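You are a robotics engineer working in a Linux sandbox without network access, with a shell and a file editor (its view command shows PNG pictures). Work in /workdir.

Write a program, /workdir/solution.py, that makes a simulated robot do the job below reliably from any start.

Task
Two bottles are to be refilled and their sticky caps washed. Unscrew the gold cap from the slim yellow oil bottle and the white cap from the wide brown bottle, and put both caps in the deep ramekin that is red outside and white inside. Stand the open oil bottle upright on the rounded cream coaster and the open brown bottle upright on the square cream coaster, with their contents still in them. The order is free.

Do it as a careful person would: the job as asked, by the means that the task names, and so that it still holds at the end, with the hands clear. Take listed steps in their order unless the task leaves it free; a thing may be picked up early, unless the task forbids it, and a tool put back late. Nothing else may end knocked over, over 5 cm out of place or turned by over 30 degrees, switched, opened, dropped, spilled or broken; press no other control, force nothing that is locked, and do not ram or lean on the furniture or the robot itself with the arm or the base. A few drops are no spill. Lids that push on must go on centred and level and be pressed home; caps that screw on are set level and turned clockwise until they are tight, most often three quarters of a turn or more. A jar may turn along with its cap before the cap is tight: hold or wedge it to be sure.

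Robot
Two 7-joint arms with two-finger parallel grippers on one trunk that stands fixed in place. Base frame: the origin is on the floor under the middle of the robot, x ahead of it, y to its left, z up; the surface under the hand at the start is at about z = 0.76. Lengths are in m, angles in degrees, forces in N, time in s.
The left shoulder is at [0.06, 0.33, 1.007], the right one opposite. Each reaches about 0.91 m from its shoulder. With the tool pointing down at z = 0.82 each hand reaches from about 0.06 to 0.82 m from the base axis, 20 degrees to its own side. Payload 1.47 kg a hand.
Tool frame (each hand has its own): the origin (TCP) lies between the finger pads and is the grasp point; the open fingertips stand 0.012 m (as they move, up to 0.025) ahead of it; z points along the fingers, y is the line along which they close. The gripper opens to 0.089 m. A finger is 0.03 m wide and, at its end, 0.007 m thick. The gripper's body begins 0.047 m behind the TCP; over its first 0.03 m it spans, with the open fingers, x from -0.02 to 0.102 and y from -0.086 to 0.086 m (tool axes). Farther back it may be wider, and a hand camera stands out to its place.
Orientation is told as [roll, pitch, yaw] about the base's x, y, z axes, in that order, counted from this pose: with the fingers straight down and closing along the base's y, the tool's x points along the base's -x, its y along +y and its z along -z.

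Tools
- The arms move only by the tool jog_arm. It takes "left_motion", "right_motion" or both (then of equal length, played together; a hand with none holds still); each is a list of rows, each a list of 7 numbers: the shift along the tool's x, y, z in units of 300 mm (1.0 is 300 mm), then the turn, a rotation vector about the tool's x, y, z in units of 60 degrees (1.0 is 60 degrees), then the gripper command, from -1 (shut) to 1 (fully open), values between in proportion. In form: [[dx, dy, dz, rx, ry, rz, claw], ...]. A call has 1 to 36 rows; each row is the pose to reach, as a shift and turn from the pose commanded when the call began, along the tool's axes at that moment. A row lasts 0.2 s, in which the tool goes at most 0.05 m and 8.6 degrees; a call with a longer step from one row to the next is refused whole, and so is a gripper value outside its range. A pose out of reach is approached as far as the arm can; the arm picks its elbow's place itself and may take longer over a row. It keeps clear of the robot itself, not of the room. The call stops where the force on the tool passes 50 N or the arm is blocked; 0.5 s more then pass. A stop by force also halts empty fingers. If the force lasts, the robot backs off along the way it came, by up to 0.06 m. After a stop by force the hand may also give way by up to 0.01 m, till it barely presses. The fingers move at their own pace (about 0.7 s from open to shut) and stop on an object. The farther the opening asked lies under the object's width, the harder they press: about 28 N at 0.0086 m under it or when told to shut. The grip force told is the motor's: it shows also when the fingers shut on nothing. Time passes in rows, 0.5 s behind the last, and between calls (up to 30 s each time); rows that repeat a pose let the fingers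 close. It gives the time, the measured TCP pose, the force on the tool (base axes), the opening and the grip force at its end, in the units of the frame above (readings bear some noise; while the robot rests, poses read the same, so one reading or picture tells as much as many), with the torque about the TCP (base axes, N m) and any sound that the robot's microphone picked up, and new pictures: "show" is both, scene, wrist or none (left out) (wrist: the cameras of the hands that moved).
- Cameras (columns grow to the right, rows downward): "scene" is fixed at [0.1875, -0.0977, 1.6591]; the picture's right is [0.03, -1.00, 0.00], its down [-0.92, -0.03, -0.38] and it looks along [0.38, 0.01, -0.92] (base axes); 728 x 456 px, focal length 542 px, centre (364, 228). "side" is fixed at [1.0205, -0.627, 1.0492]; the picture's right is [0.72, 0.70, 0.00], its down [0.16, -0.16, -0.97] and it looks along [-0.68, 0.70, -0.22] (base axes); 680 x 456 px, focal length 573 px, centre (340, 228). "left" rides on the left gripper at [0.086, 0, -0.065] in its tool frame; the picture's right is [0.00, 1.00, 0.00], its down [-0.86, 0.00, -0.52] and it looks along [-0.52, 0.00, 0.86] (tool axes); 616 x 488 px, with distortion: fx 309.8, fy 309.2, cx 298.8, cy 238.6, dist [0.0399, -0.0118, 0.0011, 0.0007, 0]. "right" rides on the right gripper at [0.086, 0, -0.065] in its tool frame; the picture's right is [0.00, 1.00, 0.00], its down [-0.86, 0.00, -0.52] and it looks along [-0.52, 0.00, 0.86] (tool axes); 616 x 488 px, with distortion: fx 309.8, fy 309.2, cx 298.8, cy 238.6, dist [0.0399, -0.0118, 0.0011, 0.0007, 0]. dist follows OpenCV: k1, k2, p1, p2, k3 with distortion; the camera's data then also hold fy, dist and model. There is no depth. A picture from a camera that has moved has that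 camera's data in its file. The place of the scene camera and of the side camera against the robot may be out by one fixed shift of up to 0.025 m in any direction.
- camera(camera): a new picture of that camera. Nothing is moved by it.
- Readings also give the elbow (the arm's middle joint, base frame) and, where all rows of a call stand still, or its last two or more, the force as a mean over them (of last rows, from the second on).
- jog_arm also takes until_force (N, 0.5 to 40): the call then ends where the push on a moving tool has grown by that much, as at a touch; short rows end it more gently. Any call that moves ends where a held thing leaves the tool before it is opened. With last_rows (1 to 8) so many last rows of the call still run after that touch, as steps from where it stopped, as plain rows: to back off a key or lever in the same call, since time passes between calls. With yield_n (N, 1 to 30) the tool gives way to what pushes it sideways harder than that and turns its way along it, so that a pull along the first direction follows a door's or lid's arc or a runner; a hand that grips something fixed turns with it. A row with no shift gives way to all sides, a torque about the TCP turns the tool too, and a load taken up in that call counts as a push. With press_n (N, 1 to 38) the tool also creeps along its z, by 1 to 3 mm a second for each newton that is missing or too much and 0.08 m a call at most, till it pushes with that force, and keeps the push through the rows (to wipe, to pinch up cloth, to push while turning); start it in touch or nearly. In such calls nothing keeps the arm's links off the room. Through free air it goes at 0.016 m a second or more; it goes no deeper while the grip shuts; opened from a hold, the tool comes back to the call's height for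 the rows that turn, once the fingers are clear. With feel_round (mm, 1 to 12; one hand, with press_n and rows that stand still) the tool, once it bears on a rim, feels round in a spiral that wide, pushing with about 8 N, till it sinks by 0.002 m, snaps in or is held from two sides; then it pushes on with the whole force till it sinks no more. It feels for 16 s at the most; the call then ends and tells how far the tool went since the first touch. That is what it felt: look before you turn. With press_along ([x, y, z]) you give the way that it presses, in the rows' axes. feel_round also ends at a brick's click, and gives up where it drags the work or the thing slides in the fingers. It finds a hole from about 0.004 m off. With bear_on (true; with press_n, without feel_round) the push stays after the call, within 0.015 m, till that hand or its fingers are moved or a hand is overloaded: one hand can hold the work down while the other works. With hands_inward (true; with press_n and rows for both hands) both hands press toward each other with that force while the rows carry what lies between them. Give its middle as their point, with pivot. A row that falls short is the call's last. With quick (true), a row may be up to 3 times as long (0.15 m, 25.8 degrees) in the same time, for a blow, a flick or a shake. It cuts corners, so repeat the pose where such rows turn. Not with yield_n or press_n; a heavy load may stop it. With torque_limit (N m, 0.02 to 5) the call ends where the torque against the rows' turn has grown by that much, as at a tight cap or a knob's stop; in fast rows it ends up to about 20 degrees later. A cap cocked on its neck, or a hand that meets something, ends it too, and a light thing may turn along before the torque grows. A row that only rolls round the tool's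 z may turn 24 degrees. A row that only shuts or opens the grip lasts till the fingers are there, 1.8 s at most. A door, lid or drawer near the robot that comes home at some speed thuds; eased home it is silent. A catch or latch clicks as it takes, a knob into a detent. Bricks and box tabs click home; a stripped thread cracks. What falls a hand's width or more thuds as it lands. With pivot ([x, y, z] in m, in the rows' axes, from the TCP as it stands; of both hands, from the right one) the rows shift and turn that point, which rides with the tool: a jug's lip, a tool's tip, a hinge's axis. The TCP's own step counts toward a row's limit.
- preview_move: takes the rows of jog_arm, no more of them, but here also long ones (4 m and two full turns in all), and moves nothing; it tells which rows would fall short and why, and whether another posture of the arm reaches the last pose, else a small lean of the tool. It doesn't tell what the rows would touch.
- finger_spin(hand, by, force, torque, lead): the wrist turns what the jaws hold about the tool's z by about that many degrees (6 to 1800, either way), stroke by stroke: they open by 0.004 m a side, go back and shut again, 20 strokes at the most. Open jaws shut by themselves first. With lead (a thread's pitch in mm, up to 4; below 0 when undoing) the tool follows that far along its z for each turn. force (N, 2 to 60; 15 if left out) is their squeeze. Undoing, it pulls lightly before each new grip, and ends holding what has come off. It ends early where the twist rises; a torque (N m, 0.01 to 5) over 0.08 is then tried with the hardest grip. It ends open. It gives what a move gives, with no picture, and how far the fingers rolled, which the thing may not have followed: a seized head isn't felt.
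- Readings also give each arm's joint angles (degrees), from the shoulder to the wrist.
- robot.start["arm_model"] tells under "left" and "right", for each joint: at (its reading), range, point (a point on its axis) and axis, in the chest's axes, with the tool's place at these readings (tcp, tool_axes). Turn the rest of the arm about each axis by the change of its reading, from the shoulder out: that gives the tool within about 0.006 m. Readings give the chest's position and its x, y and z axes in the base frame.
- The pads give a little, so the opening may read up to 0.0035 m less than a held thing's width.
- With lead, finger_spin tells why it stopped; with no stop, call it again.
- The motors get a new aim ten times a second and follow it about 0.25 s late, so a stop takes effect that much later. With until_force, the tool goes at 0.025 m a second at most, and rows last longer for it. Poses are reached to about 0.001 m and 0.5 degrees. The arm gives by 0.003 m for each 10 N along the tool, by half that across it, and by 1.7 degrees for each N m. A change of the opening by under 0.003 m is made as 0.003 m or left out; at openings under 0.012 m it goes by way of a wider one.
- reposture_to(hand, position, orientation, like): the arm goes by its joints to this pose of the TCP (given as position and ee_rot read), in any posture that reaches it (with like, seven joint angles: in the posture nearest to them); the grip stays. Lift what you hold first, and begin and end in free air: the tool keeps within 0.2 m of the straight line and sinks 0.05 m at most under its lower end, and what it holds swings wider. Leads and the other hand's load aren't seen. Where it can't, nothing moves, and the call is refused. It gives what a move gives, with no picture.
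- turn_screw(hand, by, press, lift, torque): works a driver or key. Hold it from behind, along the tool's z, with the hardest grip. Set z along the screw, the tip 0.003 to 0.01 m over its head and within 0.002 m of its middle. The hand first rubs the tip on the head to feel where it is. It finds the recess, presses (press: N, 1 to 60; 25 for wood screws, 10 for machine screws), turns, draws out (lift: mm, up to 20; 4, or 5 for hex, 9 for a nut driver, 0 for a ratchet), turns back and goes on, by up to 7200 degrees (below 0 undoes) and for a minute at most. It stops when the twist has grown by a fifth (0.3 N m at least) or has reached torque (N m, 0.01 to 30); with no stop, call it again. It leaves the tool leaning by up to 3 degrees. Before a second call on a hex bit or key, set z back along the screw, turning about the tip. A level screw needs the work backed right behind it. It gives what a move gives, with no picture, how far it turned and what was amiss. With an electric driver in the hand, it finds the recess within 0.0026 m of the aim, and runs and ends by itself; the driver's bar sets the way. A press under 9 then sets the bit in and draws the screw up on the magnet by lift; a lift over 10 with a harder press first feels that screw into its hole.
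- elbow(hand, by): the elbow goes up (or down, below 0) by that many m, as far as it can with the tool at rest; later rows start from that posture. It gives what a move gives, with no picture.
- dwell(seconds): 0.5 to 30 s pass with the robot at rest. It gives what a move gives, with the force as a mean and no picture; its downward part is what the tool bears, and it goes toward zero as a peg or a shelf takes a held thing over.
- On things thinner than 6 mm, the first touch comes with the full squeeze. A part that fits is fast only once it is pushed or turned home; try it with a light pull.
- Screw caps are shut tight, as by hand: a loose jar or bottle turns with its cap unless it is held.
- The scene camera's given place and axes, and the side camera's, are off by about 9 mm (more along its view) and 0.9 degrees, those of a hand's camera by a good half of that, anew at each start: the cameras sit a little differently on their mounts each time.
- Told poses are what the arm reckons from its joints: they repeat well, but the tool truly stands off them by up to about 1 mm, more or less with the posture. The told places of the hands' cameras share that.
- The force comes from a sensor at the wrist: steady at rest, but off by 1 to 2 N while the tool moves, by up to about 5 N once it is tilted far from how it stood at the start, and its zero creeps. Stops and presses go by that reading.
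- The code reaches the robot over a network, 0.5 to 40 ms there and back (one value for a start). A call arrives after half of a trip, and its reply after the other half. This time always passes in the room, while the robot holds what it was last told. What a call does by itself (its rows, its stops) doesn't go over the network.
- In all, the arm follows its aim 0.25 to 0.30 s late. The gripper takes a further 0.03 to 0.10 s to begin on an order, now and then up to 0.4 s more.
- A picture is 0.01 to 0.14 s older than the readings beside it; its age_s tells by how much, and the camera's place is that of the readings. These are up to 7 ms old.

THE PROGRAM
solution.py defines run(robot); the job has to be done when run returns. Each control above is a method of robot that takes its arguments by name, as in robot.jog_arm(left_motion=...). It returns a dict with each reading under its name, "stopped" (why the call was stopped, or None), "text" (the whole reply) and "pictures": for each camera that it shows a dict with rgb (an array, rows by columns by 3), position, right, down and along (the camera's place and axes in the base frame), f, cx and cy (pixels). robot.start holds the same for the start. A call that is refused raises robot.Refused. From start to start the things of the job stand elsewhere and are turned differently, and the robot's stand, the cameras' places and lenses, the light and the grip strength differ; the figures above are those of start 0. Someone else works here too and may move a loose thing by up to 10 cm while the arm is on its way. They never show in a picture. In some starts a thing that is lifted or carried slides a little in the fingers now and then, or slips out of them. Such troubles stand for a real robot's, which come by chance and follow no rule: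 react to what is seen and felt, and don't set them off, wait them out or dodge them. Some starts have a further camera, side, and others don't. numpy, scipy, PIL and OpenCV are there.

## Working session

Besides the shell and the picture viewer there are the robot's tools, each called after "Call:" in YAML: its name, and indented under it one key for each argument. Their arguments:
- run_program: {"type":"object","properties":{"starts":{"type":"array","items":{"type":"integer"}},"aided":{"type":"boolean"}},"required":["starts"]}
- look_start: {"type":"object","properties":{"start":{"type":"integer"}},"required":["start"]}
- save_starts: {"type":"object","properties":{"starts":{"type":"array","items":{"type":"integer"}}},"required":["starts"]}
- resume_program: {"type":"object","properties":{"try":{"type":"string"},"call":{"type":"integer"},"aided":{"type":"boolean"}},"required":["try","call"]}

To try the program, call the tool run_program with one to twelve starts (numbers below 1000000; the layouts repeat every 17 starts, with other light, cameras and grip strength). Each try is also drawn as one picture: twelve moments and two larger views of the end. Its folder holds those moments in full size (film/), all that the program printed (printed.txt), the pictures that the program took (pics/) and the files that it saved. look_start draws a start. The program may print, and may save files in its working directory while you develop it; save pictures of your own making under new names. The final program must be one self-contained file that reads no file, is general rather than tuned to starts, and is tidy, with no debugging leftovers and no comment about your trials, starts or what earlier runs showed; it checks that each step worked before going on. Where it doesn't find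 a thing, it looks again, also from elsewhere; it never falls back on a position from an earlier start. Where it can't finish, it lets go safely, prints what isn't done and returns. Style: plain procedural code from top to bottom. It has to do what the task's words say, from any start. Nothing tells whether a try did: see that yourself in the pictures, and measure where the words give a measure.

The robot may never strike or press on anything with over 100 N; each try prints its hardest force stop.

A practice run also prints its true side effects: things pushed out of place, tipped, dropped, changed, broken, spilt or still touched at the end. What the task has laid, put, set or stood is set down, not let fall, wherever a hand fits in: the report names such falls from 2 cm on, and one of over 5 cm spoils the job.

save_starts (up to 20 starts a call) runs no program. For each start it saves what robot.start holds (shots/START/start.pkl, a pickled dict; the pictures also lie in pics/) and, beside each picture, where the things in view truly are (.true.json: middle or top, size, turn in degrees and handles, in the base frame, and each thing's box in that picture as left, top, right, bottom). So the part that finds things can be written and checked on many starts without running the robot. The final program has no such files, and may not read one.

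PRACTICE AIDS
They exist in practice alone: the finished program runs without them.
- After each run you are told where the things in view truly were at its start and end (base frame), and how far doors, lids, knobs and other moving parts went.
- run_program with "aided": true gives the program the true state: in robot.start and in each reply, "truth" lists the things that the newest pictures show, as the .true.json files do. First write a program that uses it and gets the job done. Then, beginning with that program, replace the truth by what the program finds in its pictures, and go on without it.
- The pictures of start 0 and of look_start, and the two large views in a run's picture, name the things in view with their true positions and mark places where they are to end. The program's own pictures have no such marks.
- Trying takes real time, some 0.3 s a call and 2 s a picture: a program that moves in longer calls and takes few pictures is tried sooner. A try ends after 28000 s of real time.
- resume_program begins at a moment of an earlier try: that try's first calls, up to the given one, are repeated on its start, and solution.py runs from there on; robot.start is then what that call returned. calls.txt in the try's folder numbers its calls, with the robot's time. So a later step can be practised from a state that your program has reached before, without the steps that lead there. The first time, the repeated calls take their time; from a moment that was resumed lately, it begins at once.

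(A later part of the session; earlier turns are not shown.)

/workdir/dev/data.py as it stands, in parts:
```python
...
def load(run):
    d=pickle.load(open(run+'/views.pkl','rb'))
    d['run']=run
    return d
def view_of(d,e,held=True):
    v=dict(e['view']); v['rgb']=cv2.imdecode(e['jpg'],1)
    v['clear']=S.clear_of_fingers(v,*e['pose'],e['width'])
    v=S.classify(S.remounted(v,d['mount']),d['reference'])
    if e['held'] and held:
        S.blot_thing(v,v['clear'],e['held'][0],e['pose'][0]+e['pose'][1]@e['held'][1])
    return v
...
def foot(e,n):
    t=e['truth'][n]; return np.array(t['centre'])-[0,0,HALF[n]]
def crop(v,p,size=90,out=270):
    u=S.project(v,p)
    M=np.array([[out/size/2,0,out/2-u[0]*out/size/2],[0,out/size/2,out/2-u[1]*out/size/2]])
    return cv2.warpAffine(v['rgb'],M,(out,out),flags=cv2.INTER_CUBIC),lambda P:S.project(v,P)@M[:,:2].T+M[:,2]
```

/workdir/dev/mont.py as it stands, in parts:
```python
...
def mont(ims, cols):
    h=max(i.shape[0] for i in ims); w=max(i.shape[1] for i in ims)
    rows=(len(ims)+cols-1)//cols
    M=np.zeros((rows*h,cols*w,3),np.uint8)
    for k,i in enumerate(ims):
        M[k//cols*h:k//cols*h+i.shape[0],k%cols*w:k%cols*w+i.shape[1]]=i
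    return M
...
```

```bash
cd /workdir && cat src/c_motion.py
```

```text
# ---------------------------------------------------------------- moving

def measured(job, hand):
    axes = Rotation.from_euler('xyz', job.now[hand + '_ee_rot'], degrees=True).as_matrix() @ TOOL_DOWN
    return np.array(job.now[hand + '_position']), axes


def opening_of(job, hand):
    return job.now[hand + '_width']


def claw(opening):
    return float(np.clip(2 * opening / FULL_OPEN - 1, -1, 1))


def grips(job, hand, width):
    return abs(opening_of(job, hand) + 0.001 - width) < 0.005 and job.now[hand + '_gripper_force'] > 4


def held_foot(job):
    place, axes = measured(job, 'right')
    return place + axes @ job.foot_in_hand


def note(job, reply):
    """Keep the robot's reply.  If the carried thing has left the fingers, mark where to look for it."""
    job.now = reply
    if job.held and not grips(job, 'right', top_width(shape_of(job, job.held))):
        job.places[job.held], job.held = held_foot(job)[:2], None


def move(job, hand, place, axes=None, step=0.04, twist=8.0, opening=None, **options):
    """Go straight to the pose.  True if the hand got there, False if something stopped it."""
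    axes = job.aim[hand][1] if axes is None else axes
    if opening is not None:
        job.claw[hand] = claw(opening)
    while True:
        start, frame = job.aim[hand]
        shift = frame.T @ (place - start)
        spin = Rotation.from_matrix(frame.T @ axes).as_rotvec(degrees=True)
        count = int(np.ceil(max(np.linalg.norm(shift) / step, np.linalg.norm(spin) / twist, 1)))
        shares = np.arange(1, min(count, 36) + 1) / count
        rows = [[*(share * shift / 0.3).tolist(), *(share * spin / 60).tolist(), job.claw[hand]] for share in shares]
        note(job, job.robot.jog_arm(**{hand + '_motion': rows}, **options))
        goal = start + frame @ shift * shares[-1]
        job.aim[hand] = goal, frame @ Rotation.from_rotvec(spin * shares[-1], degrees=True).as_matrix()
        if job.now['stopped'] or np.linalg.norm(measured(job, hand)[0] - goal) > 0.008:
            job.aim = {side: measured(job, side) for side in job.aim}
            return False
        if count <= 36:
            return True


def travel(job, hand, place, axes=None, **options):
    """A move through free air.  It goes on if it is cut short by the loss of the carried thing."""
    if np.linalg.norm(measured(job, hand)[0] - job.aim[hand][0]) > 0.0015:
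        job.aim[hand] = measured(job, hand)
    held = job.held
    while not move(job, hand, place, axes, **options):
        if held == job.held:
            raise Trouble(f"the {hand} hand did not get to {np.round(place, 2)}: {job.now['stopped'] or 'too far'}")
        held = job.held


def reposture(job, hand, place, axes, posture):
    angles = Rotation.from_matrix(axes @ TOOL_DOWN).as_euler('xyz', degrees=True)
    for _ in range(2):
        held = job.held
        note(job, job.robot.reposture_to(hand=hand, position=np.asarray(place, float).tolist(),
                                         orientation=angles.tolist(), like=np.asarray(posture, float).tolist()))
        job.aim[hand] = measured(job, hand)
        if not job.now['stopped']:
            return
        if held == job.held:
            break
    raise Trouble(f"the {hand} arm was stopped while changing its posture: {job.now['stopped']}")


def set_fingers(job, hand, opening):
    job.claw[hand] = claw(opening)
    note(job, job.robot.jog_arm(**{hand + '_motion': [[0, 0, 0, 0, 0, 0, job.claw[hand]]] * 3}))


def load(job):
    """The downward pull on the right hand at rest."""
    note(job, job.robot.dwell(seconds=0.5))
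    return -job.now['right_ft_force'][2]


def shoulder(job, hand):
    return np.array(job.arms[hand]['point'][0]) + job.chest


def forward(job, hand, angles):
    """The tool's place and axes, and each joint's place and axis, at these joint angles."""
    arm = job.arms[hand]
    frame, offset, joints, axes = np.eye(3), job.chest, [], []
    for point, axis, rest, angle in zip(np.array(arm['point']), np.array(arm['axis']), arm['at'], angles):
        joints.append(frame @ point + offset)
        axes.append(frame @ axis)
        swing = cv2.Rodrigues(axis * np.radians(angle - rest))[0]
        frame, offset = frame @ swing, offset + frame @ (point - swing @ point)
    return frame @ arm['tcp'] + offset, frame @ np.array(arm['tool_axes']).T, np.array(joints), np.array(axes)


def posture_for(job, hand, place, axes, seed):
    """Joint angles near the seed that reach the pose well inside the joints' ranges, or None."""
    low, high = np.array(job.arms[hand]['range']).T + [[10], [-10]]
    low[3] = 35
    angles = np.array(seed, float)
    for _ in range(40):
        tool, frame, joints, joint_axes = forward(job, hand, angles)
        error = np.r_[place - tool, 0.3 * Rotation.from_matrix(axes @ frame.T).as_rotvec()]
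        if np.linalg.norm(error) < 0.001:
            return angles
        jacobian = np.vstack([np.cross(joint_axes, tool - joints).T, 0.3 * joint_axes.T])
        change = np.degrees(jacobian.T @ np.linalg.solve(jacobian @ jacobian.T + 3e-4 * np.eye(6), error))
        angles = np.clip(angles + change / max(1, np.abs(change).max() / 15), low, high)
    return None


def outward(job, xy):
    return azimuth_of(over(xy, 0.0) - shoulder(job, 'right'))


def lean_for(job, place):
    """The least outward lean of the right hand with which its arm is not stretched at this place."""
    base = shoulder(job, 'right')
    for lean in np.arange(0.0, 56.0):
        frame = overhand(outward(job, place), lean)
        wrist = place - 0.247 * frame[:, 2] - 0.076 * frame[:, 0]
        if np.linalg.norm(wrist - base) < 0.615:
            break
    return lean


def rise(job, z, step=0.025):
    """Draw the right hand back along its fingers up to the level z, unless it is that high."""
    start, frame = job.aim['right']
    if start[2] < z - 0.003:
        travel(job, 'right', start + frame[:, 2] * (z - start[2]) / frame[2, 2], step=step)


def hover(job, place, lean=0.0, roll=0.0, **options):
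    """Bring the right hand to a place, rising before it crosses the table and sinking after."""
    way = [place]
    if distance(job.aim['right'][0], place) > 0.02:
        rise(job, job.table + CROSSING)
        if place[2] < job.table + CROSSING - 0.005:
            way = [over(place, job.table + CROSSING), place]
    for point in way:
        axes = overhand(outward(job, place), max(lean, lean_for(job, point)), roll)
        travel(job, 'right', point, axes, **options)


# ---------------------------------------------------------------- looking

def shape_of(job, name):
    return 'open ' + name if name in job.opened else name


def level_of(job, name, xy):
    """The level that a thing at xy stands on."""
    coasters = [job.places[coaster] for coaster in COASTERS.values() if coaster in job.places]
    raised = 'body' in SHAPES[name] and any(distance(xy, coaster) < 0.03 for coaster in coasters)
    return job.table + COASTER_HEIGHT * raised


def raw_view(job):
    view = dict(job.robot.camera(camera='right')['pictures']['right'])
    view['clear'] = clear_of_fingers(view, *measured(job, 'right'), opening_of(job, 'right'))
    return view


def take_view(job):
    view = classify(remounted(raw_view(job), job.mount), job.reference)
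    if job.held:
        blot_thing(view, view['clear'], shape_of(job, job.held), held_foot(job))
    return view


def without_others(job, views, name):
    """The views with the other standing things blotted out."""
    masked = [dict(view, clear=view['clear'].copy()) for view in views]
    for other, xy in job.places.items():
        if other != name and 'body' in SHAPES[other]:
            for view in masked:
                blot_thing(view, view['clear'], shape_of(job, other), over(xy, level_of(job, other, xy)))
    return masked


def find(job, name, views, near=None, within=0.14):
    """Look for a thing in the views and note its place.  True if it is found."""
    shape = shape_of(job, name)
    region = job.tabletop if near is None else job.tabletop & (distance(PLAN, near) < within)
    level = job.table if near is None else level_of(job, name, near)
    if name in CAPS.values() or name in COASTERS.values():
        region = region & (ndimage.distance_transform_edt(~job.bare) * CELL < 0.02)
        views = without_others(job, views, name)
    for colours, edges, xy in sorted(candidates(shape, views, level, region), key=lambda c: -c[0] - 2 * c[1]):
        if level_of(job, name, xy) != level:
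            xy, edges = fit_outline(shape, views, level_of(job, name, xy), xy)
        if colours + 2 * edges < 1.15 or edges < 0.2:
            continue
        if name in COASTERS.values():
            square, rounded = (fit_outline(s, views, level, xy)[1] for s in ('square coaster', 'round coaster'))
            if (square > 0.85 * rounded) != (name == 'square coaster'):
                continue
        job.places[name] = xy
        return True
    return False


def survey_views(job, snap):
    views = []
    rise(job, job.table + CROSSING)
    for x, y, h, azimuth, lean in SURVEY:
        travel(job, 'right', np.array([x, y, job.table + h]), overhand(azimuth, lean), step=0.048)
        views.append(snap(job))
    return views


def look_around(job, xy):
    """Views of a spot from above and from both sides, one at a time."""
    for offset, h in ((0.0, 0.24), (0.07, 0.29), (-0.07, 0.29)):
        aside = offset * heading(outward(job, xy) + 90) - 0.02 * heading(outward(job, xy))
        hover(job, over(xy, job.table + h) + aside, lean=15)
        yield take_view(job)


def locate(job, name):
    """Find a thing afresh: around its last place, and failing that all over the table."""
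    if name in job.places:
        for view in look_around(job, job.places[name]):
            if find(job, name, [view], job.places[name]):
                return job.places[name]
    views = survey_views(job, take_view)
    if not find(job, name, views) and not any(find(job, name, [view]) for view in views):
        raise Trouble(f'the {name} cannot be found on the table')
    return job.places[name]


def survey(job):
    """Calibrate the right hand's camera, map the bare table and find the five things."""
    reposture(job, 'left', LEFT_REST, underhand(25, 0), LEFT_REST_POSTURE)
    x, y, h, azimuth, lean = SURVEY[0]
    reposture(job, 'right', [x, y, job.table + h], overhand(azimuth, lean), RIGHT_POSTURE)
    views = survey_views(job, raw_view)
    job.mount, job.table = calibrate(views)
    views = [remounted(view, job.mount) for view in views]
    bare = bare_table(views, job.table)
    job.reference = table_colour(views, bare, job.table)
    job.bare = job.tabletop = ndimage.distance_transform_edt(~bare) * CELL < 0.07
    views = [classify(view, job.reference) for view in views]
    for name in ('ramekin', *COASTERS, *COASTERS.values()):
        if not find(job, name, views) and not any(find(job, name, [view]) for view in views):
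            locate(job, name)
        bare |= distance(PLAN, job.places[name]) < size_of(name)[0] + 0.004
    specks, count = ndimage.label(~bare)
    bare |= (np.bincount(specks.ravel()) * CELL ** 2 < 0.0003)[specks]
    job.bare = ndimage.distance_transform_edt(bare) * CELL > 0.006


# ---------------------------------------------------------------- planning

def terrain(job, moving):
    """How high things stand in each cell of the plan, leaving out the one that is being handled."""
    heights = np.where(job.bare, 0, UNKNOWN_HEIGHT).astype(np.float32)
    for name, xy in job.places.items():
        if name != moving:
            radius, height = size_of(name)
            cells = distance(PLAN, xy) < radius + (0.015 if name in COASTERS else 0)
            heights[cells] = np.maximum(heights[cells], height + level_of(job, name, xy) - job.table)
    return heights


def widened(heights, radius):
    return cv2.dilate(heights, (ring_kernel(0, radius) > 0).astype(np.uint8))


def height_at(heights, xy):
    cell = np.round((np.asarray(xy)[..., :2] - PLAN[0, 0]) / CELL).astype(int)
    cell = np.clip(cell, 0, np.array(heights.shape) - 1)
    return heights[cell[..., 0], cell[..., 1]]


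def obstacles(job, moving):
    """The terrain widened for each of the hand's balls."""
    heights = terrain(job, moving)
    return [widened(heights, radius + 0.012) for radius in hand_balls(FULL_OPEN)[:, 3]]


def intrusion(job, maps, way, axes, opening):
    """How far, in all, the obstacles stand up into the hand along its way."""
    total = 0.0
    for ball, heights in zip(hand_balls(opening), maps):
        centres = way + axes @ ball[:3]
        room = np.maximum(centres[:, 2] - ball[3] - 0.01 - job.table, 0.001)
        total += max(0.0, (height_at(heights, centres) - room).max())
    return total


def roomiest_roll(job, name, place, lean, opening):
    """The roll with which the right hand, reaching down to the named thing, keeps clearest of the others."""
    maps, azimuth = obstacles(job, name), outward(job, place)
    way = place - np.linspace(0, 0.1, 6)[:, None] * overhand(azimuth, lean)[:, 2]
    return min((0, 30, -30, 60, -60, 90, -90, 120, -120),
               key=lambda roll: intrusion(job, maps, way, overhand(azimuth, lean, roll), opening) + 5e-5 * abs(roll))


def free_spots(job, name):
    """Spots of bare table on which the thing can stand clear of all others."""
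    return PLAN[::10, ::10][widened(terrain(job, name), size_of(name)[0] + 0.015)[::10, ::10] == 0]


def route(job, name, start, goal):
    """A way for a bottle that stays as low as it can: its bend, and the height that it has to clear."""
    radius = size_of(name)[0] + 0.010
    heights = terrain(job, name)
    for end in (start, goal):
        heights[(distance(PLAN, end) < radius + 0.006) & (heights > COASTER_HEIGHT + 0.001)] = 0
    heights = widened(heights, radius)
    bends = np.vstack([(start + goal) / 2, PLAN[::10, ::10][job.bare[::10, ::10]]])
    reach = distance(bends, shoulder(job, 'right'))
    furthest = max(distance(end, shoulder(job, 'right')) for end in (start, goal))
    bends = bends[(reach < max(furthest, 0.66) + 0.001) & (reach > 0.25)]
    shares = np.linspace(0, 1, 60)[:, None, None]
    way = np.concatenate([start + shares * (bends - start), bends + shares * (goal - bends)])
    highest = np.maximum(height_at(heights, way).max(0), COASTER_HEIGHT)
    best = np.argmin(distance(bends, start) + distance(bends, goal) + 8 * highest)
    return bends[best], float(highest[best])


def hold_poses(job, xy, azimuth):
    """Where the left hand enters, where it waits above the bottle and where it holds it, and its axes."""
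    hold = over(xy, job.table + HOLD_HEIGHT) - 0.003 * heading(azimuth)
    home = heading(azimuth_of(shoulder(job, 'left') - hold))
    above = hold + 0.14 * UP - 0.02 * heading(azimuth)
    return above + 0.13 * UP + 0.12 * home, above, hold, underhand(azimuth, HOLD_LEAN)


def links(job, hand, angles):
    joints = forward(job, hand, angles)[2][[0, 3, 5, 6]]
    return np.concatenate([np.linspace(a, b, 8) for a, b in zip(joints, joints[1:])])


def plan_hold(job, xy, maps):
    """A direction from which the left hand can steady a bottle at xy, with its posture on entering; or None."""
    cap = over(xy, job.table + 0.15)
    if lean_for(job, cap) > 0 or distance(xy, shoulder(job, 'right')) < 0.25:
        return None
    straight = azimuth_of(cap - shoulder(job, 'left'))
    for offset in (25, -25, 35, -35, 15, -15, 45, -45, 55, -55):
        azimuth = straight + offset
        entry, above, hold, axes = hold_poses(job, xy, azimuth)
        if outward(job, xy) - (azimuth - STROKE) > 155 or intrusion(job, maps, np.linspace(above, hold, 8), axes, FULL_OPEN):
            continue
        side = -np.sign(offset)
        postures = [posture_for(job, 'left', hold, axes, [-straight, 45, 0, 90, 120 * side, 25, 50 * side])]
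        for place in (above, entry):
            if postures[-1] is not None:
                postures.append(posture_for(job, 'left', place, axes, postures[-1]))
        right = posture_for(job, 'right', cap, overhand(azimuth), RIGHT_POSTURE)
        if right is None or postures[-1] is None or min(posture[5] for posture in postures) < 10:
            continue
        left_links, right_links = links(job, 'left', postures[0]), links(job, 'right', right)
        if np.linalg.norm(left_links[:, None] - right_links, axis=-1).min() > 0.16 and left_links[15, 0] > 0.2:
            return azimuth, postures[-1]
    return None


def plan_station(job, name):
    """Where to open a bottle: on its coaster if both hands can work there, else on bare table close to it."""
    maps = obstacles(job, name)
    start, coaster = job.places[name], job.places[COASTERS[name]]
    spots = np.vstack([start, free_spots(job, name)])
    costs = distance(spots, coaster) + np.r_[0, np.full(len(spots) - 1, 0.06)]
    if distance(start, coaster) > 0.008:
        spots, costs = np.vstack([coaster, spots]), np.r_[0, costs]
    best = None
    for index in np.argsort(costs):
        if best and best[0] <= costs[index]:
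            break
        hold = plan_hold(job, spots[index], maps)
        if hold:
            cost = costs[index] + 4 * (route(job, name, spots[index], coaster)[1] - COASTER_HEIGHT)
            if not best or cost < best[0]:
                best = cost - 1e-6, spots[index], hold
    if not best:
        raise Trouble(f'there is no room for both hands to work on the {name}')
    return best[1:]
```

```bash
cd /workdir && cat src/d_job.py
```

```text
# ---------------------------------------------------------------- carrying

def grasp_place(xy, top, axes, width, depth):
    """The tool point at which the fingers reach this deep past the top of a thing this wide."""
    return over(xy, top - depth / 2) + axes[:, 2] * (depth / 2 - fingertip(width))


def let_go(job, gap):
    """Open the right hand by this gap beyond the width of what it grips."""
    job.held = None
    set_fingers(job, 'right', opening_of(job, 'right') + gap)


def pick_up(job, name, least_lean=0.0):
    """Grip a bottle or a loose cap by its top, where the last look finds it.  True if the hand has it."""
    shape = shape_of(job, name)
    width, height = top_width(shape), size_of(shape)[1]
    for _ in range(4):
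        xy = job.places[name]
        foot = over(xy, level_of(job, name, xy))
        lean = max(least_lean, lean_for(job, foot + (height + 0.07) * UP))
        depth = BOTTLE_GRIP if name in COASTERS else CAP_GRIP
        place = grasp_place(xy, foot[2] + height, overhand(outward(job, xy), lean), width, depth)
        roll = 0 if name in COASTERS else roomiest_roll(job, name, place, lean, width + 0.028)
        axes = overhand(outward(job, xy), lean, roll)
        hover(job, place - 0.065 * axes[:, 2], lean, roll, opening=width + 0.028)
        if not find(job, name, [take_view(job)], xy):
            locate(job, name)
        elif distance(job.places[name], xy) < 0.008:
            break
    else:
        return False
    if move(job, 'right', place + over(job.places[name] - xy, 0.0), axes, step=0.008, until_force=4):
        set_fingers(job, 'right', 0)
        if grips(job, 'right', width):
            job.held, job.foot_in_hand = name, axes.T @ (foot - place)
            del job.places[name]
            return True
        set_fingers(job, 'right', width + 0.028)
    rise(job, job.table + CROSSING)
    return False


def bring(job, xy, z, **options):
    """Move the foot of the held thing to this point, upright.  False if the move was cut short."""
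    axes = turn('z', outward(job, xy) - outward(job, held_foot(job))) @ job.aim['right'][1]
    return move(job, 'right', over(xy, z) - axes @ job.foot_in_hand, axes, **options)


def carry_to(job, goal):
    """Take the held thing low over the table to above the goal.  False if it leaves the fingers."""
    name, start = job.held, held_foot(job)
    bend, height = route(job, name, start[:2], goal)
    z = max(job.table + height + 0.012, start[2])
    for xy, step in ((start, 0.008), (bend, 0.018), (goal, 0.018)):
        arrived = bring(job, xy, z, step=step, twist=5)
        if not job.held:
            return False
        if not arrived:
            raise Trouble(f"the way of the {name} is blocked: {job.now['stopped'] or 'too far'}")
    return True


def lookout(job, coaster):
    """A spot beside the coaster from which the camera sees it past the held bottle."""
    heights = widened(terrain(job, job.held), size_of(job.held)[0] + 0.012)
    angles = np.arange(-100, 101, 20)
    spots = coaster - 0.085 * heading(outward(job, coaster) + angles)[:, :2]
    costs = (8 * np.maximum(height_at(heights, spots), COASTER_HEIGHT) + distance(spots, held_foot(job))
             + np.abs(angles) * 0.001 + (distance(spots, shoulder(job, 'right')) < 0.24))
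    return spots[np.argmin(costs)]


def carry_to_coaster(job):
    """Take the held bottle to above its coaster.  False if the coaster is not seen there or the bottle is lost."""
    coaster = COASTERS[job.held]
    for _ in range(3):
        expected = job.places[coaster]
        if not carry_to(job, lookout(job, expected)) or not find(job, coaster, [take_view(job)], expected):
            return False
        if distance(job.places[coaster], expected) > 0.02:
            continue
        expected = job.places[coaster]
        if not carry_to(job, expected):
            return False
        if not find(job, coaster, [take_view(job)], expected) or distance(job.places[coaster], expected) < 0.012:
            job.places[coaster] = expected
            return True
    return False


def set_down(job):
    """Lower the held thing until it touches, let go of it and draw back."""
    name, foot = job.held, held_foot(job)
    level = level_of(job, name, foot)
    if foot[2] > level + 0.03:
        bring(job, foot, level + 0.025, step=0.01, until_force=4)
    if job.held:
        bring(job, foot, level - 0.014, step=0.002, until_force=2.5)
    job.places[name] = foot[:2]
    if job.held:
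        let_go(job, 0.012)
    rise(job, job.table + CROSSING + 0.02)


def set_aside(job):
    """Stand the held thing on the nearest free spot."""
    spots = free_spots(job, job.held)
    costs = distance(spots, held_foot(job)) + (distance(spots, shoulder(job, 'right')) > 0.66)
    if carry_to(job, spots[np.argmin(costs)]):
        set_down(job)


def move_bottle(job, name, goal):
    """Carry a bottle to a spot, or to its coaster if that is the goal, and stand it there."""
    coaster = COASTERS[name]
    onto_coaster = distance(goal, job.places[coaster]) < 0.001
    beyond = over(goal, job.table + 0.17) + 0.04 * onto_coaster * heading(outward(job, goal))
    if not pick_up(job, name, lean_for(job, beyond)):
        return
    if carry_to_coaster(job) if onto_coaster else carry_to(job, goal):
        set_down(job)
    elif job.held:
        set_aside(job)
        locate(job, coaster)
    else:
        set_fingers(job, 'right', top_width(name) + 0.028)
        rise(job, job.table + CROSSING + 0.02)


# ---------------------------------------------------------------- unscrewing

def watch(job, xy):
    """Put the right hand where it sees the spot and leaves the left hand room."""
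    azimuth = -100.0
    rise(job, job.table + CROSSING + 0.01)
    travel(job, 'right', over(xy, job.table + 0.23) + 0.13 * heading(azimuth), overhand(azimuth))


def withdraw_left(job):
    xy, azimuth = job.left_at
    entry, above, _, _ = hold_poses(job, xy, azimuth)
    watch(job, xy)
    if distance(measured(job, 'left')[0], above) < 0.05:
        set_fingers(job, 'left', FULL_OPEN)
        travel(job, 'left', above, step=0.015)
        travel(job, 'left', entry)
    reposture(job, 'left', LEFT_REST, underhand(25, 0), LEFT_REST_POSTURE)
    job.left_at = None


def steady(job, name, azimuth, posture):
    """Take hold of the standing bottle with the left hand.  True if it has it."""
    xy, ramekin = job.places[name], job.places['ramekin']
    entry, above, hold, axes = hold_poses(job, xy, azimuth)
    watch(job, xy)
    job.left_at = xy, azimuth
    reposture(job, 'left', entry, axes, posture)
    travel(job, 'left', above, axes, opening=FULL_OPEN)
    view = take_view(job)
    find(job, 'ramekin', [view], ramekin)
    if not find(job, name, [view], xy) or distance(job.places[name], xy) > 0.008:
        return False
    if distance(job.places['ramekin'], ramekin) > 0.01 or not move(job, 'left', hold, step=0.01, until_force=5):
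        return False
    set_fingers(job, 'left', 0)
    return grips(job, 'left', 2 * size_of(name)[0])


def unscrew(job, name, azimuth):
    """Turn the cap of the steadied bottle anticlockwise, stroke by stroke, until a light pull lifts it."""
    cap, xy = CAPS[name], job.places[name]
    width = top_width(cap)
    first, last = overhand(azimuth - STROKE), overhand(azimuth + STROKE)
    top = level_of(job, name, xy) + size_of(name)[1]
    place = grasp_place(xy, top, first, width, CAP_GRIP)
    travel(job, 'right', place + 0.075 * UP, overhand(azimuth), opening=width + 0.02)
    travel(job, 'right', place + 0.045 * UP, first)
    if find(job, name, [take_view(job)], xy, within=0.015):
        place = grasp_place(job.places[name], top, first, width, CAP_GRIP)
    if not move(job, 'right', place, step=0.006, opening=width + 0.012, until_force=4):
        return
    slack, highest = load(job), place[2] + 0.004
    for _ in range(16):
        set_fingers(job, 'right', 0)
        place = over(place, min(place[2] + THREAD_LEAD * 2 * STROKE / 360, highest))
        if not grips(job, 'right', width) or not move(job, 'right', place, last):
            break
        move(job, 'right', place + 0.005 * UP, step=0.003)
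        if load(job) - slack < 1.5 and move(job, 'right', place + 0.025 * UP, step=0.003, until_force=4):
            if grips(job, 'right', width) and grips(job, 'left', 2 * size_of(name)[0]):
                job.held, job.foot_in_hand = cap, (fingertip(width) - CAP_GRIP + size_of(cap)[1]) * UP
                job.opened.add(name)
                return
        move(job, 'right', place, last, step=0.003)
        set_fingers(job, 'right', width + 0.012)
        travel(job, 'right', place, first, twist=20)
    set_fingers(job, 'right', width + 0.012)


def open_bottle(job, name):
    """Stand the bottle where both hands can work on it and take its cap off."""
    for _ in range(8):
        locate(job, name)
        station, (azimuth, posture) = plan_station(job, name)
        if distance(station, job.places[name]) > 0.001:
            move_bottle(job, name, station)
            continue
        if steady(job, name, azimuth, posture):
            unscrew(job, name, azimuth)
        withdraw_left(job)
        if name in job.opened:
            return
    raise Trouble(f'the {CAPS[name]} does not come off')


# ---------------------------------------------------------------- the ramekin

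def lies_in_ramekin(job, cap):
    locate(job, 'ramekin')
    for view in look_around(job, job.places['ramekin']):
        if shows_cap_in_ramekin(view, cap, over(job.places['ramekin'], job.table)):
            return True
    return False


def release_in_ramekin(job, width, slack):
    """Let go of the cap and rise out of the ramekin with nothing hanging on the fingers."""
    for _ in range(3):
        depth = job.aim['right'][0]
        let_go(job, 0.004)
        rise(job, depth[2] + 0.006, step=0.003)
        if load(job) - slack > 1.0:
            set_fingers(job, 'right', width - 0.005)
            set_fingers(job, 'right', width + 0.003)
        rise(job, depth[2] + 0.03, step=0.004)
        set_fingers(job, 'right', 0)
        if not grips(job, 'right', width):
            break
        move(job, 'right', depth, step=0.003, until_force=3)
    rise(job, job.table + CROSSING)


def put_in_ramekin(job):
    """Set the held cap down in the middle of the ramekin, on the floor or on the cap that lies there."""
    width = top_width(job.held)
    for _ in range(5):
        xy = job.places['ramekin']
        lean = lean_for(job, over(xy, job.table + 0.08))
        lowest = grasp_place(xy, job.table + FINGERS_IN_RAMEKIN + CAP_GRIP, overhand(outward(job, xy), lean), width, CAP_GRIP)
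        roll = roomiest_roll(job, 'ramekin', lowest, lean, width)
        axes = overhand(outward(job, xy), lean, roll)
        hover(job, over(lowest - 0.03 * axes[:, 0], job.table + 0.16), lean, roll)
        if not job.held:
            return
        if not find(job, 'ramekin', [take_view(job)], xy):
            locate(job, 'ramekin')
        elif distance(job.places['ramekin'], xy) < 0.01:
            lowest, xy = lowest + over(job.places['ramekin'] - xy, 0.0), job.places['ramekin']
            travel(job, 'right', lowest + 0.045 * UP, axes, step=0.02)
            if find(job, 'ramekin', [take_view(job)], xy) and distance(job.places['ramekin'], xy) > 0.008:
                continue
            slack = load(job)
            if job.held:
                move(job, 'right', lowest, step=0.003, until_force=3)
                release_in_ramekin(job, width, slack)
                return
    raise Trouble('the ramekin does not stay in one place')


def cap_to_ramekin(job, cap):
    """See that the cap ends in the ramekin, fetching it from the table if it has got away."""
    for _ in range(5):
        if job.held:
            put_in_ramekin(job)
        if lies_in_ramekin(job, cap):
            job.places.pop(cap, None)
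            return
        job.places.setdefault(cap, job.places['ramekin'])
        locate(job, cap)
        pick_up(job, cap)
    raise Trouble(f'the {cap} does not get into the ramekin')


# ---------------------------------------------------------------- the job

def on_coaster(job, name):
    return distance(locate(job, name), job.places[COASTERS[name]]) < 0.008


def bottle_to_coaster(job, name):
    for _ in range(6):
        if on_coaster(job, name):
            return
        if distance(job.places[name], job.places[COASTERS[name]]) > 0.03:
            locate(job, COASTERS[name])
        move_bottle(job, name, job.places[COASTERS[name]])
    raise Trouble(f'the {name} does not get onto its coaster')


def let_go_safely(job):
    """After a failure: free both hands, putting down whatever the right one carries."""
    if not job.held:
        set_fingers(job, 'right', min(opening_of(job, 'right') + 0.012, FULL_OPEN))
    if job.left_at:
        withdraw_left(job)
    if job.held:
        set_aside(job)
    rise(job, job.table + CROSSING)


def left_undone(job, name):
    """What a fresh look shows to be still missing for this bottle."""
    if name not in job.opened:
        return [f'the {name} is still shut']
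    undone = []
    if not on_coaster(job, name):
        undone.append(f'the {name} is not on the {COASTERS[name]}')
    if not lies_in_ramekin(job, CAPS[name]):
        undone.append(f'the {CAPS[name]} is not in the ramekin')
    return undone


def run(robot):
    start = robot.start
    job = SimpleNamespace(robot=robot, now=start, arms=start['arm_model'], chest=np.array(start['chest position']),
                          table=ROUGH_TABLE, claw={'left': 1.0, 'right': 1.0}, places={}, opened=set(),
                          held=None, left_at=None)
    job.aim = {hand: measured(job, hand) for hand in ('left', 'right')}
    undone = {name: [f'the {name} and its cap are not dealt with'] for name in COASTERS}
    try:
        survey(job)
        for _ in range(3):
            for name in [name for name in COASTERS if undone[name]]:
                try:
                    if name not in job.opened:
                        open_bottle(job, name)
                    cap_to_ramekin(job, CAPS[name])
                    bottle_to_coaster(job, name)
                except (Trouble, robot.Refused) as trouble:
                    print('Trouble:', trouble)
                    let_go_safely(job)
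            views = survey_views(job, take_view)
            for coaster in COASTERS.values():
                find(job, coaster, views)
            for name in COASTERS:
                undone[name] = left_undone(job, name)
            if not any(undone.values()):
                break
        hover(job, np.array([0.4, -0.25, job.table + 0.33]))
    except (Trouble, robot.Refused) as trouble:
        print('Giving up:', trouble)
    for item in sum(undone.values(), []):
        print('Not done:', item)
```

```bash
cd /workdir && cat dev/hooks.py dev/data.py dev/ev.py dev/evs.py dev/fitdims.py dev/brief.py dev/pm.py dev/mont.py; ls runs runs/010*; du -sh runs
```

```text
# ======== development hooks (never part of the final program) ========
import pickle as _pk, time as _tm, traceback as _tb
_SKIP=set(); _LOG=open('log.txt','w'); _TR={}; _N=[0]; _J=[None]
_KEEP={'oil bottle':'oil bottle','vitamin bottle':'brown bottle','ramekin':'ramekin','round clay coaster':'round coaster','square clay coaster':'square coaster'}
def _log(*a): print(*a,file=_LOG,flush=True)
def _truth(r):
    for t in r.get('truth',[]) or []:
        n=_KEEP.get(t['name'])
        if t['name']=='lid': n='white cap' if max(t['size'])>0.035 else 'gold cap'
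        if n:
            old=_TR.get(n); _TR[n]=t
            if old and _J[0] is not None and n not in(_J[0].held,CAPS.get(_J[0].held)) and np.linalg.norm(np.subtract(old['centre'],t['centre']))>0.008 and n not in _SKIP: _log('      MOVED',n,old['centre'],'->',t['centre'],'tilt',t['tilt'])
            if old and (np.linalg.norm(np.subtract(old['centre'],t['centre']))>0.0025 or abs(old['tilt']-t['tilt'])>1): _log('      TRUTH',n,old['centre'],'->',t['centre'],'tilt',t['tilt'])
class _Spy:
    def __init__(s,r): s._r=r; s.start=r.start; s.Refused=r.Refused; _truth(r.start)
    def __getattr__(s,n):
        f=getattr(s._r,n)
        def g(**k):
            _N[0]+=1
            r=f(**k); h='left' if 'left_motion' in k or k.get('hand')=='left' else 'right'
            if 'clock' in r:
                _log('  #%d t=%.1f %s %s'%(_N[0],r['clock'],n,h),r[h+'_position'],r[h+'_ee_rot'],'w',r[h+'_width'],r[h+'_gripper_force'],'F',r[h+'_ft_force'],'Tz',r[h+'_wrist_torque'][2],'q',[int(a) for a in r[h+'_joint angles']],
                  {a:b for a,b in k.items() if 'motion' not in a and n=='jog_arm'} or '',('STOP '+r['stopped'][:110]) if r['stopped'] else '',
                  {a:b for a,b in r.items() if not a.startswith(('left_','right_','chest','stopped')) and 'joints allow' not in a and a not in('text','truth','pictures','clock')} or '')
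            else: _log('  #%d %s'%(_N[0],n),k.get('camera',''))
            _truth(r); return r
        return g
def _fmt(x):
    if isinstance(x,np.ndarray): return str(np.round(x,4).tolist()) if x.size<8 else '..'
    if isinstance(x,(tuple,list)): return '('+', '.join(_fmt(a) for a in x)+')' if len(x)<8 else '..'
    if isinstance(x,(dict,SimpleNamespace)): return '.'
    if isinstance(x,(float,np.floating)): return '%.4g'%x
    return str(x)
def _wrap(name):
    f=globals().get(name)
    if not f: return
    def g(*a,**k):
        if a and isinstance(a[0],SimpleNamespace): _J[0]=a[0]
        if name not in('find','candidates','route','calibrate'): _log('>',name,*[_fmt(x) for x in a[1:]])
        if name=='unscrew': _SKIP.add(CAPS[a[1]])
        r=f(*a,**k)
        _SKIP.clear() if name=='unscrew' else 0
        if name=='find':
            t=_TR.get(a[1]); e='' if not(r and t) else 'err %s'%np.round(1000*(a[0].places[a[1]]-t['centre'][:2]),1)
            _log('    find',a[1],len(a[2]),r,_fmt(a[0].places.get(a[1])),e)
        elif name=='candidates': _log('    cand',a[0],' | '.join('%.2f %.2f %s'%(c[0],c[1],np.round(c[2],3)) for c in r))
        elif name=='route': _log('    route',_fmt(a[2]),_fmt(r),_fmt(a[3]))
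        else: _log('<',name,_fmt(r))
        return r
    globals()[name]=g
for _n in 'survey calibrate find candidates route plan_station locate pick_up carry_to carry_to_coaster set_down set_aside move_bottle steady unscrew open_bottle put_in_ramekin release_in_ramekin cap_to_ramekin bottle_to_coaster lies_in_ramekin roomiest_roll left_undone let_go_safely stand_up'.split(): _wrap(_n)
_raw=raw_view; _VIEWS=[]
def raw_view(job):
    v=_raw(job)
    _VIEWS.append(dict(n=_N[0],view={k:(x if k not in('rgb','clear') else None) for k,x in v.items()},jpg=cv2.imencode('.png',v['rgb'])[1],pose=measured(job,'right'),width=opening_of(job,'right'),truth=dict(_TR),held=job.held and (shape_of(job,job.held),job.foot_in_hand),opened=set(job.opened),places=dict(job.places)))
    return v
_run=run
def run(robot):
    t=_tm.time()
    try: _run(_Spy(robot))
    except Exception: _log(_tb.format_exc()); print(_tb.format_exc()[-700:])
    j=_J[0]
    _pk.dump(dict(views=_VIEWS,**{k:getattr(j,k,None) for k in('mount','table','reference','bare','tabletop','places','arms','chest')}),open('views.pkl','wb'))
    _log('real time',_tm.time()-t,'cpu',_tm.process_time())
import pickle,glob,sys,numpy as np,cv2,types
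src=''.join(open(f).read() for f in sorted(glob.glob('/workdir/src/*.py')))
S=types.ModuleType('S'); exec(src,S.__dict__)
def load(run):
    d=pickle.load(open(run+'/views.pkl','rb'))
    d['run']=run
    return d
def view_of(d,e,held=True):
    v=dict(e['view']); v['rgb']=cv2.imdecode(e['jpg'],1)
    v['clear']=S.clear_of_fingers(v,*e['pose'],e['width'])
    v=S.classify(S.remounted(v,d['mount']),d['reference'])
    if e['held'] and held:
        S.blot_thing(v,v['clear'],e['held'][0],e['pose'][0]+e['pose'][1]@e['held'][1])
    return v
HALF={'brown bottle':0.063,'oil bottle':0.0563,'ramekin':0.023,'white cap':0.0095,'gold cap':0.008,'square coaster':0.004,'round coaster':0.004}
def foot(e,n):
    t=e['truth'][n]; return np.array(t['centre'])-[0,0,HALF[n]]
def crop(v,p,size=90,out=270):
    u=S.project(v,p)
    M=np.array([[out/size/2,0,out/2-u[0]*out/size/2],[0,out/size/2,out/2-u[1]*out/size/2]])
    return cv2.warpAffine(v['rgb'],M,(out,out),flags=cv2.INTER_CUBIC),lambda P:S.project(v,P)@M[:,:2].T+M[:,2]
"""Score true and false candidates of every shape in recorded views -> dev/ev.pkl"""
import sys; sys.path.insert(0,'dev')
from data import *
from multiprocessing import Pool
from types import SimpleNamespace
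NAMES=['ramekin','brown bottle','oil bottle','square coaster','round coaster','white cap','gold cap']
def dedupe(views):
    seen=set(); out=[]
    for e in views:
        k=(tuple(np.round(e['pose'][0]/0.01).astype(int)),tuple(tuple(np.round(np.array(t['centre'])/0.02).astype(int)) for n,t in sorted(e['truth'].items())))
        if k not in seen: seen.add(k); out.append(e)
    return out
def job_of(d,e):
    places={n:foot(e,n)[:2] for n in NAMES[:5] if n in e['truth'] and not(e['held'] and n in e['held'][0])}
    return SimpleNamespace(places=places,opened=e['opened'],table=d['table'],bare=d['bare'],tabletop=d['tabletop'])
def work(arg):
    r,names=arg
    cv2.setNumThreads(1)
    d=load(r); rows=[]
    for e in dedupe(d['views']):
        v=view_of(d,e); job=job_of(d,e)
        for n in names:
            if n not in e['truth'] or (e['held'] and n in e['held'][0]): continue
            f=foot(e,n); cap='cap' in n
            near=np.linalg.norm(f[:2]-e['pose'][0][:2])<0.15
            loose=cap and f[2]<0.763
            if cap and not loose and e['n']%3: continue
            if not cap and not near and e['n']%4: continue
            shape=S.shape_of(job,n); level=d['table']+0.008*(f[2]>0.765 and not cap)
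            views=[v]; region=d['tabletop']
            if cap or 'coaster' in n:
                views=S.without_others(job,views,n); region=region&(S.ndimage.distance_transform_edt(~d['bare'])*S.CELL<0.02)
            covered='coaster' in n and any(np.linalg.norm(foot(e,b)[:2]-f[:2])<0.04 for b in S.COASTERS)
            C=S.candidates(shape,views,level,region)
            err=[np.linalg.norm(c[2]-f[:2]) if (not cap or loose) else 1 for c in C]
            other=[min(np.linalg.norm(c[2]-foot(e,k)[:2]) for k in S.COASTERS.values()) for c in C]
            rows.append(dict(run=r,n=e['n'],shape=shape,near=near,C=C,err=err,other=other,covered=covered,held=bool(e['held']),h=e['pose'][0][2]-0.76,true=f,loose=loose,off=np.linalg.norm(f[:2]-e['pose'][0][:2])))
    return rows
if __name__=='__main__':
    runs=sorted(sum((glob.glob('runs/%s*'%p) for p in sys.argv[1].split(',')),[]))
    names=[n for n in NAMES if len(sys.argv)<3 or any(k in n for k in sys.argv[2].split(','))]
    with Pool(2) as p: rows=sum(p.map(work,[(r,names) for r in runs],1),[])
    pickle.dump(rows,open('dev/ev.pkl','wb'))
import pickle,numpy as np
rows=pickle.load(open('dev/ev.pkl','rb'))
P=lambda a,q:np.round(np.percentile(a,q),2) if len(a) else None
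for shape in sorted({r['shape'] for r in rows}):
    R=[r for r in rows if r['shape']==shape]
    T=[(c[0],c[1],e*1000,r) for r in R for c,e in zip(r['C'],r['err']) if e<0.02 and r['off']<0.1 and not r['covered']]
    F=[(c[0],c[1],r,c[2]) for r in R for c,e,o in zip(r['C'],r['err'],r['other']) if e>0.02 and not('coaster' in shape and o<0.02)]
    miss=[(r['run'][-7:],r['n']) for r in R if r['off']<0.1 and not r['covered'] and ('cap' not in shape or r['loose']) and min(r['err'],default=1)>0.02]
    q=[0,5,20,50]
    print(shape,len(T),'col',P([t[0] for t in T],q),'edge',P([t[1] for t in T],q),'sum',P([t[0]+2*t[1] for t in T],q),'err',P([t[2] for t in T],[50,90,97,100]),'miss',len(miss),miss[:5])
    print('    low:',[(t[3]['run'][-7:],t[3]['n'],round(float(t[0]),2),round(float(t[1]),2)) for t in sorted(T,key=lambda t:t[0]+2*t[1])[:5]])
    print('    bad:',[(t[3]['run'][-7:],t[3]['n'],round(float(t[0]),2),round(float(t[1]),2),round(t[2])) for t in sorted(T,key=lambda t:-t[2])[:4]])
    print('    false',len(F),[(f[2]['run'][-7:],f[2]['n'],round(float(f[0]),2),round(float(f[1]),2)) for f in sorted(F,key=lambda f:-f[0]-2*f[1])[:5]])
import sys; sys.path.insert(0,'dev')
from data import *
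from mont import mont
from PIL import Image
from scipy.optimize import minimize
def collect(runs,name,opened,maxn=24):
    out=[]
    for r in runs:
        d=load(r)
        for e in d['views'][7:]:
            if (name in e['opened'])!=opened or (e['held'] and name in e['held'][0]): continue
            f=foot(e,name)
            if np.linalg.norm(f[:2]-e['pose'][0][:2])>0.1 or abs(e['truth'][name]['tilt'])>2: continue
            v=view_of(d,e); u=S.project(v,f+[0,0,.09])
            if not(60<u[0]<550 and 60<u[1]<330): continue
            f[2]+=d['table']-0.76
            out.append(({k:x for k,x in v.items() if k not in('colours',)},f))
    return out[::max(1,len(out)//maxn)]
if __name__=='__main__':
    runs=sorted(glob.glob('runs/008*')); ims=[]
    for name,opened in (('brown bottle',0),('brown bottle',1),('oil bottle',0),('oil bottle',1),('ramekin',0)):
        shape=('open ' if opened else '')+name
        D=collect(runs,name,bool(opened))
        R=[S.fit_outline(shape,[v],f[2],f[:2]) for v,f in D]
        print(shape,len(D),'edges',np.round(sorted(r[1] for r in R),2)[::2],'err',np.round(sorted(1000*np.linalg.norm(r[0]-f[:2]) for r,(v,f) in zip(R,D)),1)[::2])
        for (v,f),r in list(zip(D,R))[1::2][:4]:
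            if name=='ramekin': break
            f=np.r_[r[0],f[2]]
            size=v['f']*0.06/np.linalg.norm(v['position']-f-[0,0,.1])
            im,pr=crop(v,f+[0,0,.09],size,300)
            for q in pr(f+S.outline(shape,v['position']-f,0)[0]): cv2.circle(im,tuple(int(round(a)) for a in q),1,(0,255,0),-1)
            ims.append(im)
    Image.fromarray(mont(ims,4)).save('view/a.png')
import sys,glob,re
for pre in sys.argv[1:]:
    for d in sorted(glob.glob('runs/%s*'%pre)):
        out=[]; last=''
        for l in open(d+'/log.txt'):
            l=l.rstrip()
            if l.startswith('  #'): last=l.split()[0]
            if l.startswith('>'):
                w=l.split()
                if w[1] in('move_bottle','steady','unscrew','put_in_ramekin','set_aside','let_go_safely','stand_up'): out.append(w[1][:6]+last)
                if w[1]=='pick_up' and 'cap' in l: out.append('PICKCAP'+last)
            elif l.startswith('<'):
                w=l.split()
                if 'False' in l or (w[1]=='roomiest_roll' and w[2]!='0') or (w[1]=='left_undone' and w[2]!='()'): out.append('['+l[2:80]+last+']')
            elif 'find' in l[:10]:
                m=re.search(r'err \[ *(\S+) +(\S+) *\]',l)
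                if 'False' in l: out.append('no:'+l.split()[1][:5]+last)
                elif m and max(abs(float(m.group(1))),abs(float(m.group(2))))>3.5: out.append('ERR:'+l.split()[1][:5]+last+'(%s,%s)'%m.groups())
            elif 'STOP' in l and 'as much as was asked' not in l: out.append('\n   '+last+' '+l[l.index('STOP'):]+'\n')
            elif 'MOVED' in l: out.append('\n   '+last+' '+l.strip()+'\n')
            elif not l.startswith(' ') and not l.startswith('real'): out.append('\n'+l[:200])
        print('==',d,' '.join(out))
import sys,glob,numpy as np,cv2
sys.path.insert(0,'dev')
from mont import mont
from PIL import Image
run=sys.argv[1]; sel=sys.argv[2:]
fs=[f for f in sorted(glob.glob(f'runs/{run}*/pics/*.png')) if (not sel and 'side' not in f and '/000' not in f) or any(f.split('/')[-1].startswith(s) for s in sel)]
ims=[]
for f in fs:
    i=np.array(Image.open(f).convert('RGB')); 
    if len(fs)>6: i=cv2.resize(i,None,fx=.65,fy=.65,interpolation=cv2.INTER_AREA)
    cv2.putText(i,f.split('/')[-1],(5,20),0,0.6,(0,255,0),2); ims.append(i)
Image.fromarray(mont(ims,4 if len(fs)>6 else 3 if len(fs)>4 else 2)).save('view/a.png')
import pickle, numpy as np, sys, cv2
from PIL import Image
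def mont(ims, cols):
    h=max(i.shape[0] for i in ims); w=max(i.shape[1] for i in ims)
    rows=(len(ims)+cols-1)//cols
    M=np.zeros((rows*h,cols*w,3),np.uint8)
    for k,i in enumerate(ims):
        M[k//cols*h:k//cols*h+i.shape[0],k%cols*w:k%cols*w+i.shape[1]]=i
    return M
if __name__=='__main__':
    for g,S in enumerate([range(0,6),range(6,12),range(12,17)]):
        ims=[]
        for s in S:
            d=pickle.load(open(f'shots/{s}/start.pkl','rb'))
            im=d['pictures']['scene']['rgb'].copy()
            cv2.putText(im,str(s),(10,30),0,1,(0,255,0),2)
            ims.append(im)
        Image.fromarray(mont(ims,2)).save(f'view/scene{g}.png')
runs:
002_start0
003_start0
004_start0
005_start17
005_start18
005_start19
005_start20
006_start0
007_start0
008_start0
008_start1
008_start2
008_start3
009_start0
010_start10
010_start11
010_start4
010_start5
010_start6
010_start7
010_start8
010_start9

runs/010_start10:
calls.txt
film
film.png
log.txt
pics
printed.txt
solution.py
views.pkl

runs/010_start11:
calls.txt
film
film.png
log.txt
pics
printed.txt
solution.py
views.pkl

runs/010_start4:
calls.txt
film
film.png
log.txt
pics
printed.txt
solution.py
views.pkl

runs/010_start5:
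calls.txt
film
film.png
log.txt
pics
printed.txt
solution.py
views.pkl

runs/010_start6:
calls.txt
film
film.png
log.txt
pics
printed.txt
solution.py
views.pkl

runs/010_start7:
calls.txt
film
film.png
log.txt
pics
printed.txt
solution.py
views.pkl

runs/010_start8:
calls.txt
film
film.png
log.txt
pics
printed.txt
solution.py
views.pkl

runs/010_start9:
calls.txt
film
film.png
log.txt
pics
printed.txt
solution.py
views.pkl
2.3G	runs
```

```bash
cd /workdir && df -h . | tail -1 && cat > dev/ram1.py <<'E'
import sys; sys.path.insert(0,'dev')
from data import *
from mont import mont
from PIL import Image
runs=sorted(glob.glob('runs/008*')+glob.glob('runs/010*'))
ims=[]
for r in runs:
    d=load(r)
    c=[]
    for e in d['views']:
        if 'ramekin' not in e['truth']: continue
        f=foot(e,'ramekin')
        if np.linalg.norm(f[:2]-e['pose'][0][:2])<0.1 and e['pose'][0][2]>0.9: c.append(e)
    e=c[len(c)//2]
    v=view_of(d,e); f=foot(e,'ramekin')
    size=v['f']*0.075/np.linalg.norm(v['position']-f-[0,0,.046])
    im,pr=crop(v,f+[0,0,.04],size,240)
    red=(np.dstack([v['colours']['red'],v['colours']['white'],v['colours']['brown']])*255).astype(np.uint8)
    im2,_=crop(dict(v,rgb=red),f+[0,0,.04],size,240)
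    cv2.putText(im,r[-7:]+' %d'%e['n'],(3,15),0,.5,(0,255,0),1)
    ims+= [im,im2]
Image.fromarray(mont(ims,6)).save('view/a.png')
E
python3 dev/ram1.py
```

```text
/dev/vda        252G  3.8G   78G   5% /
```

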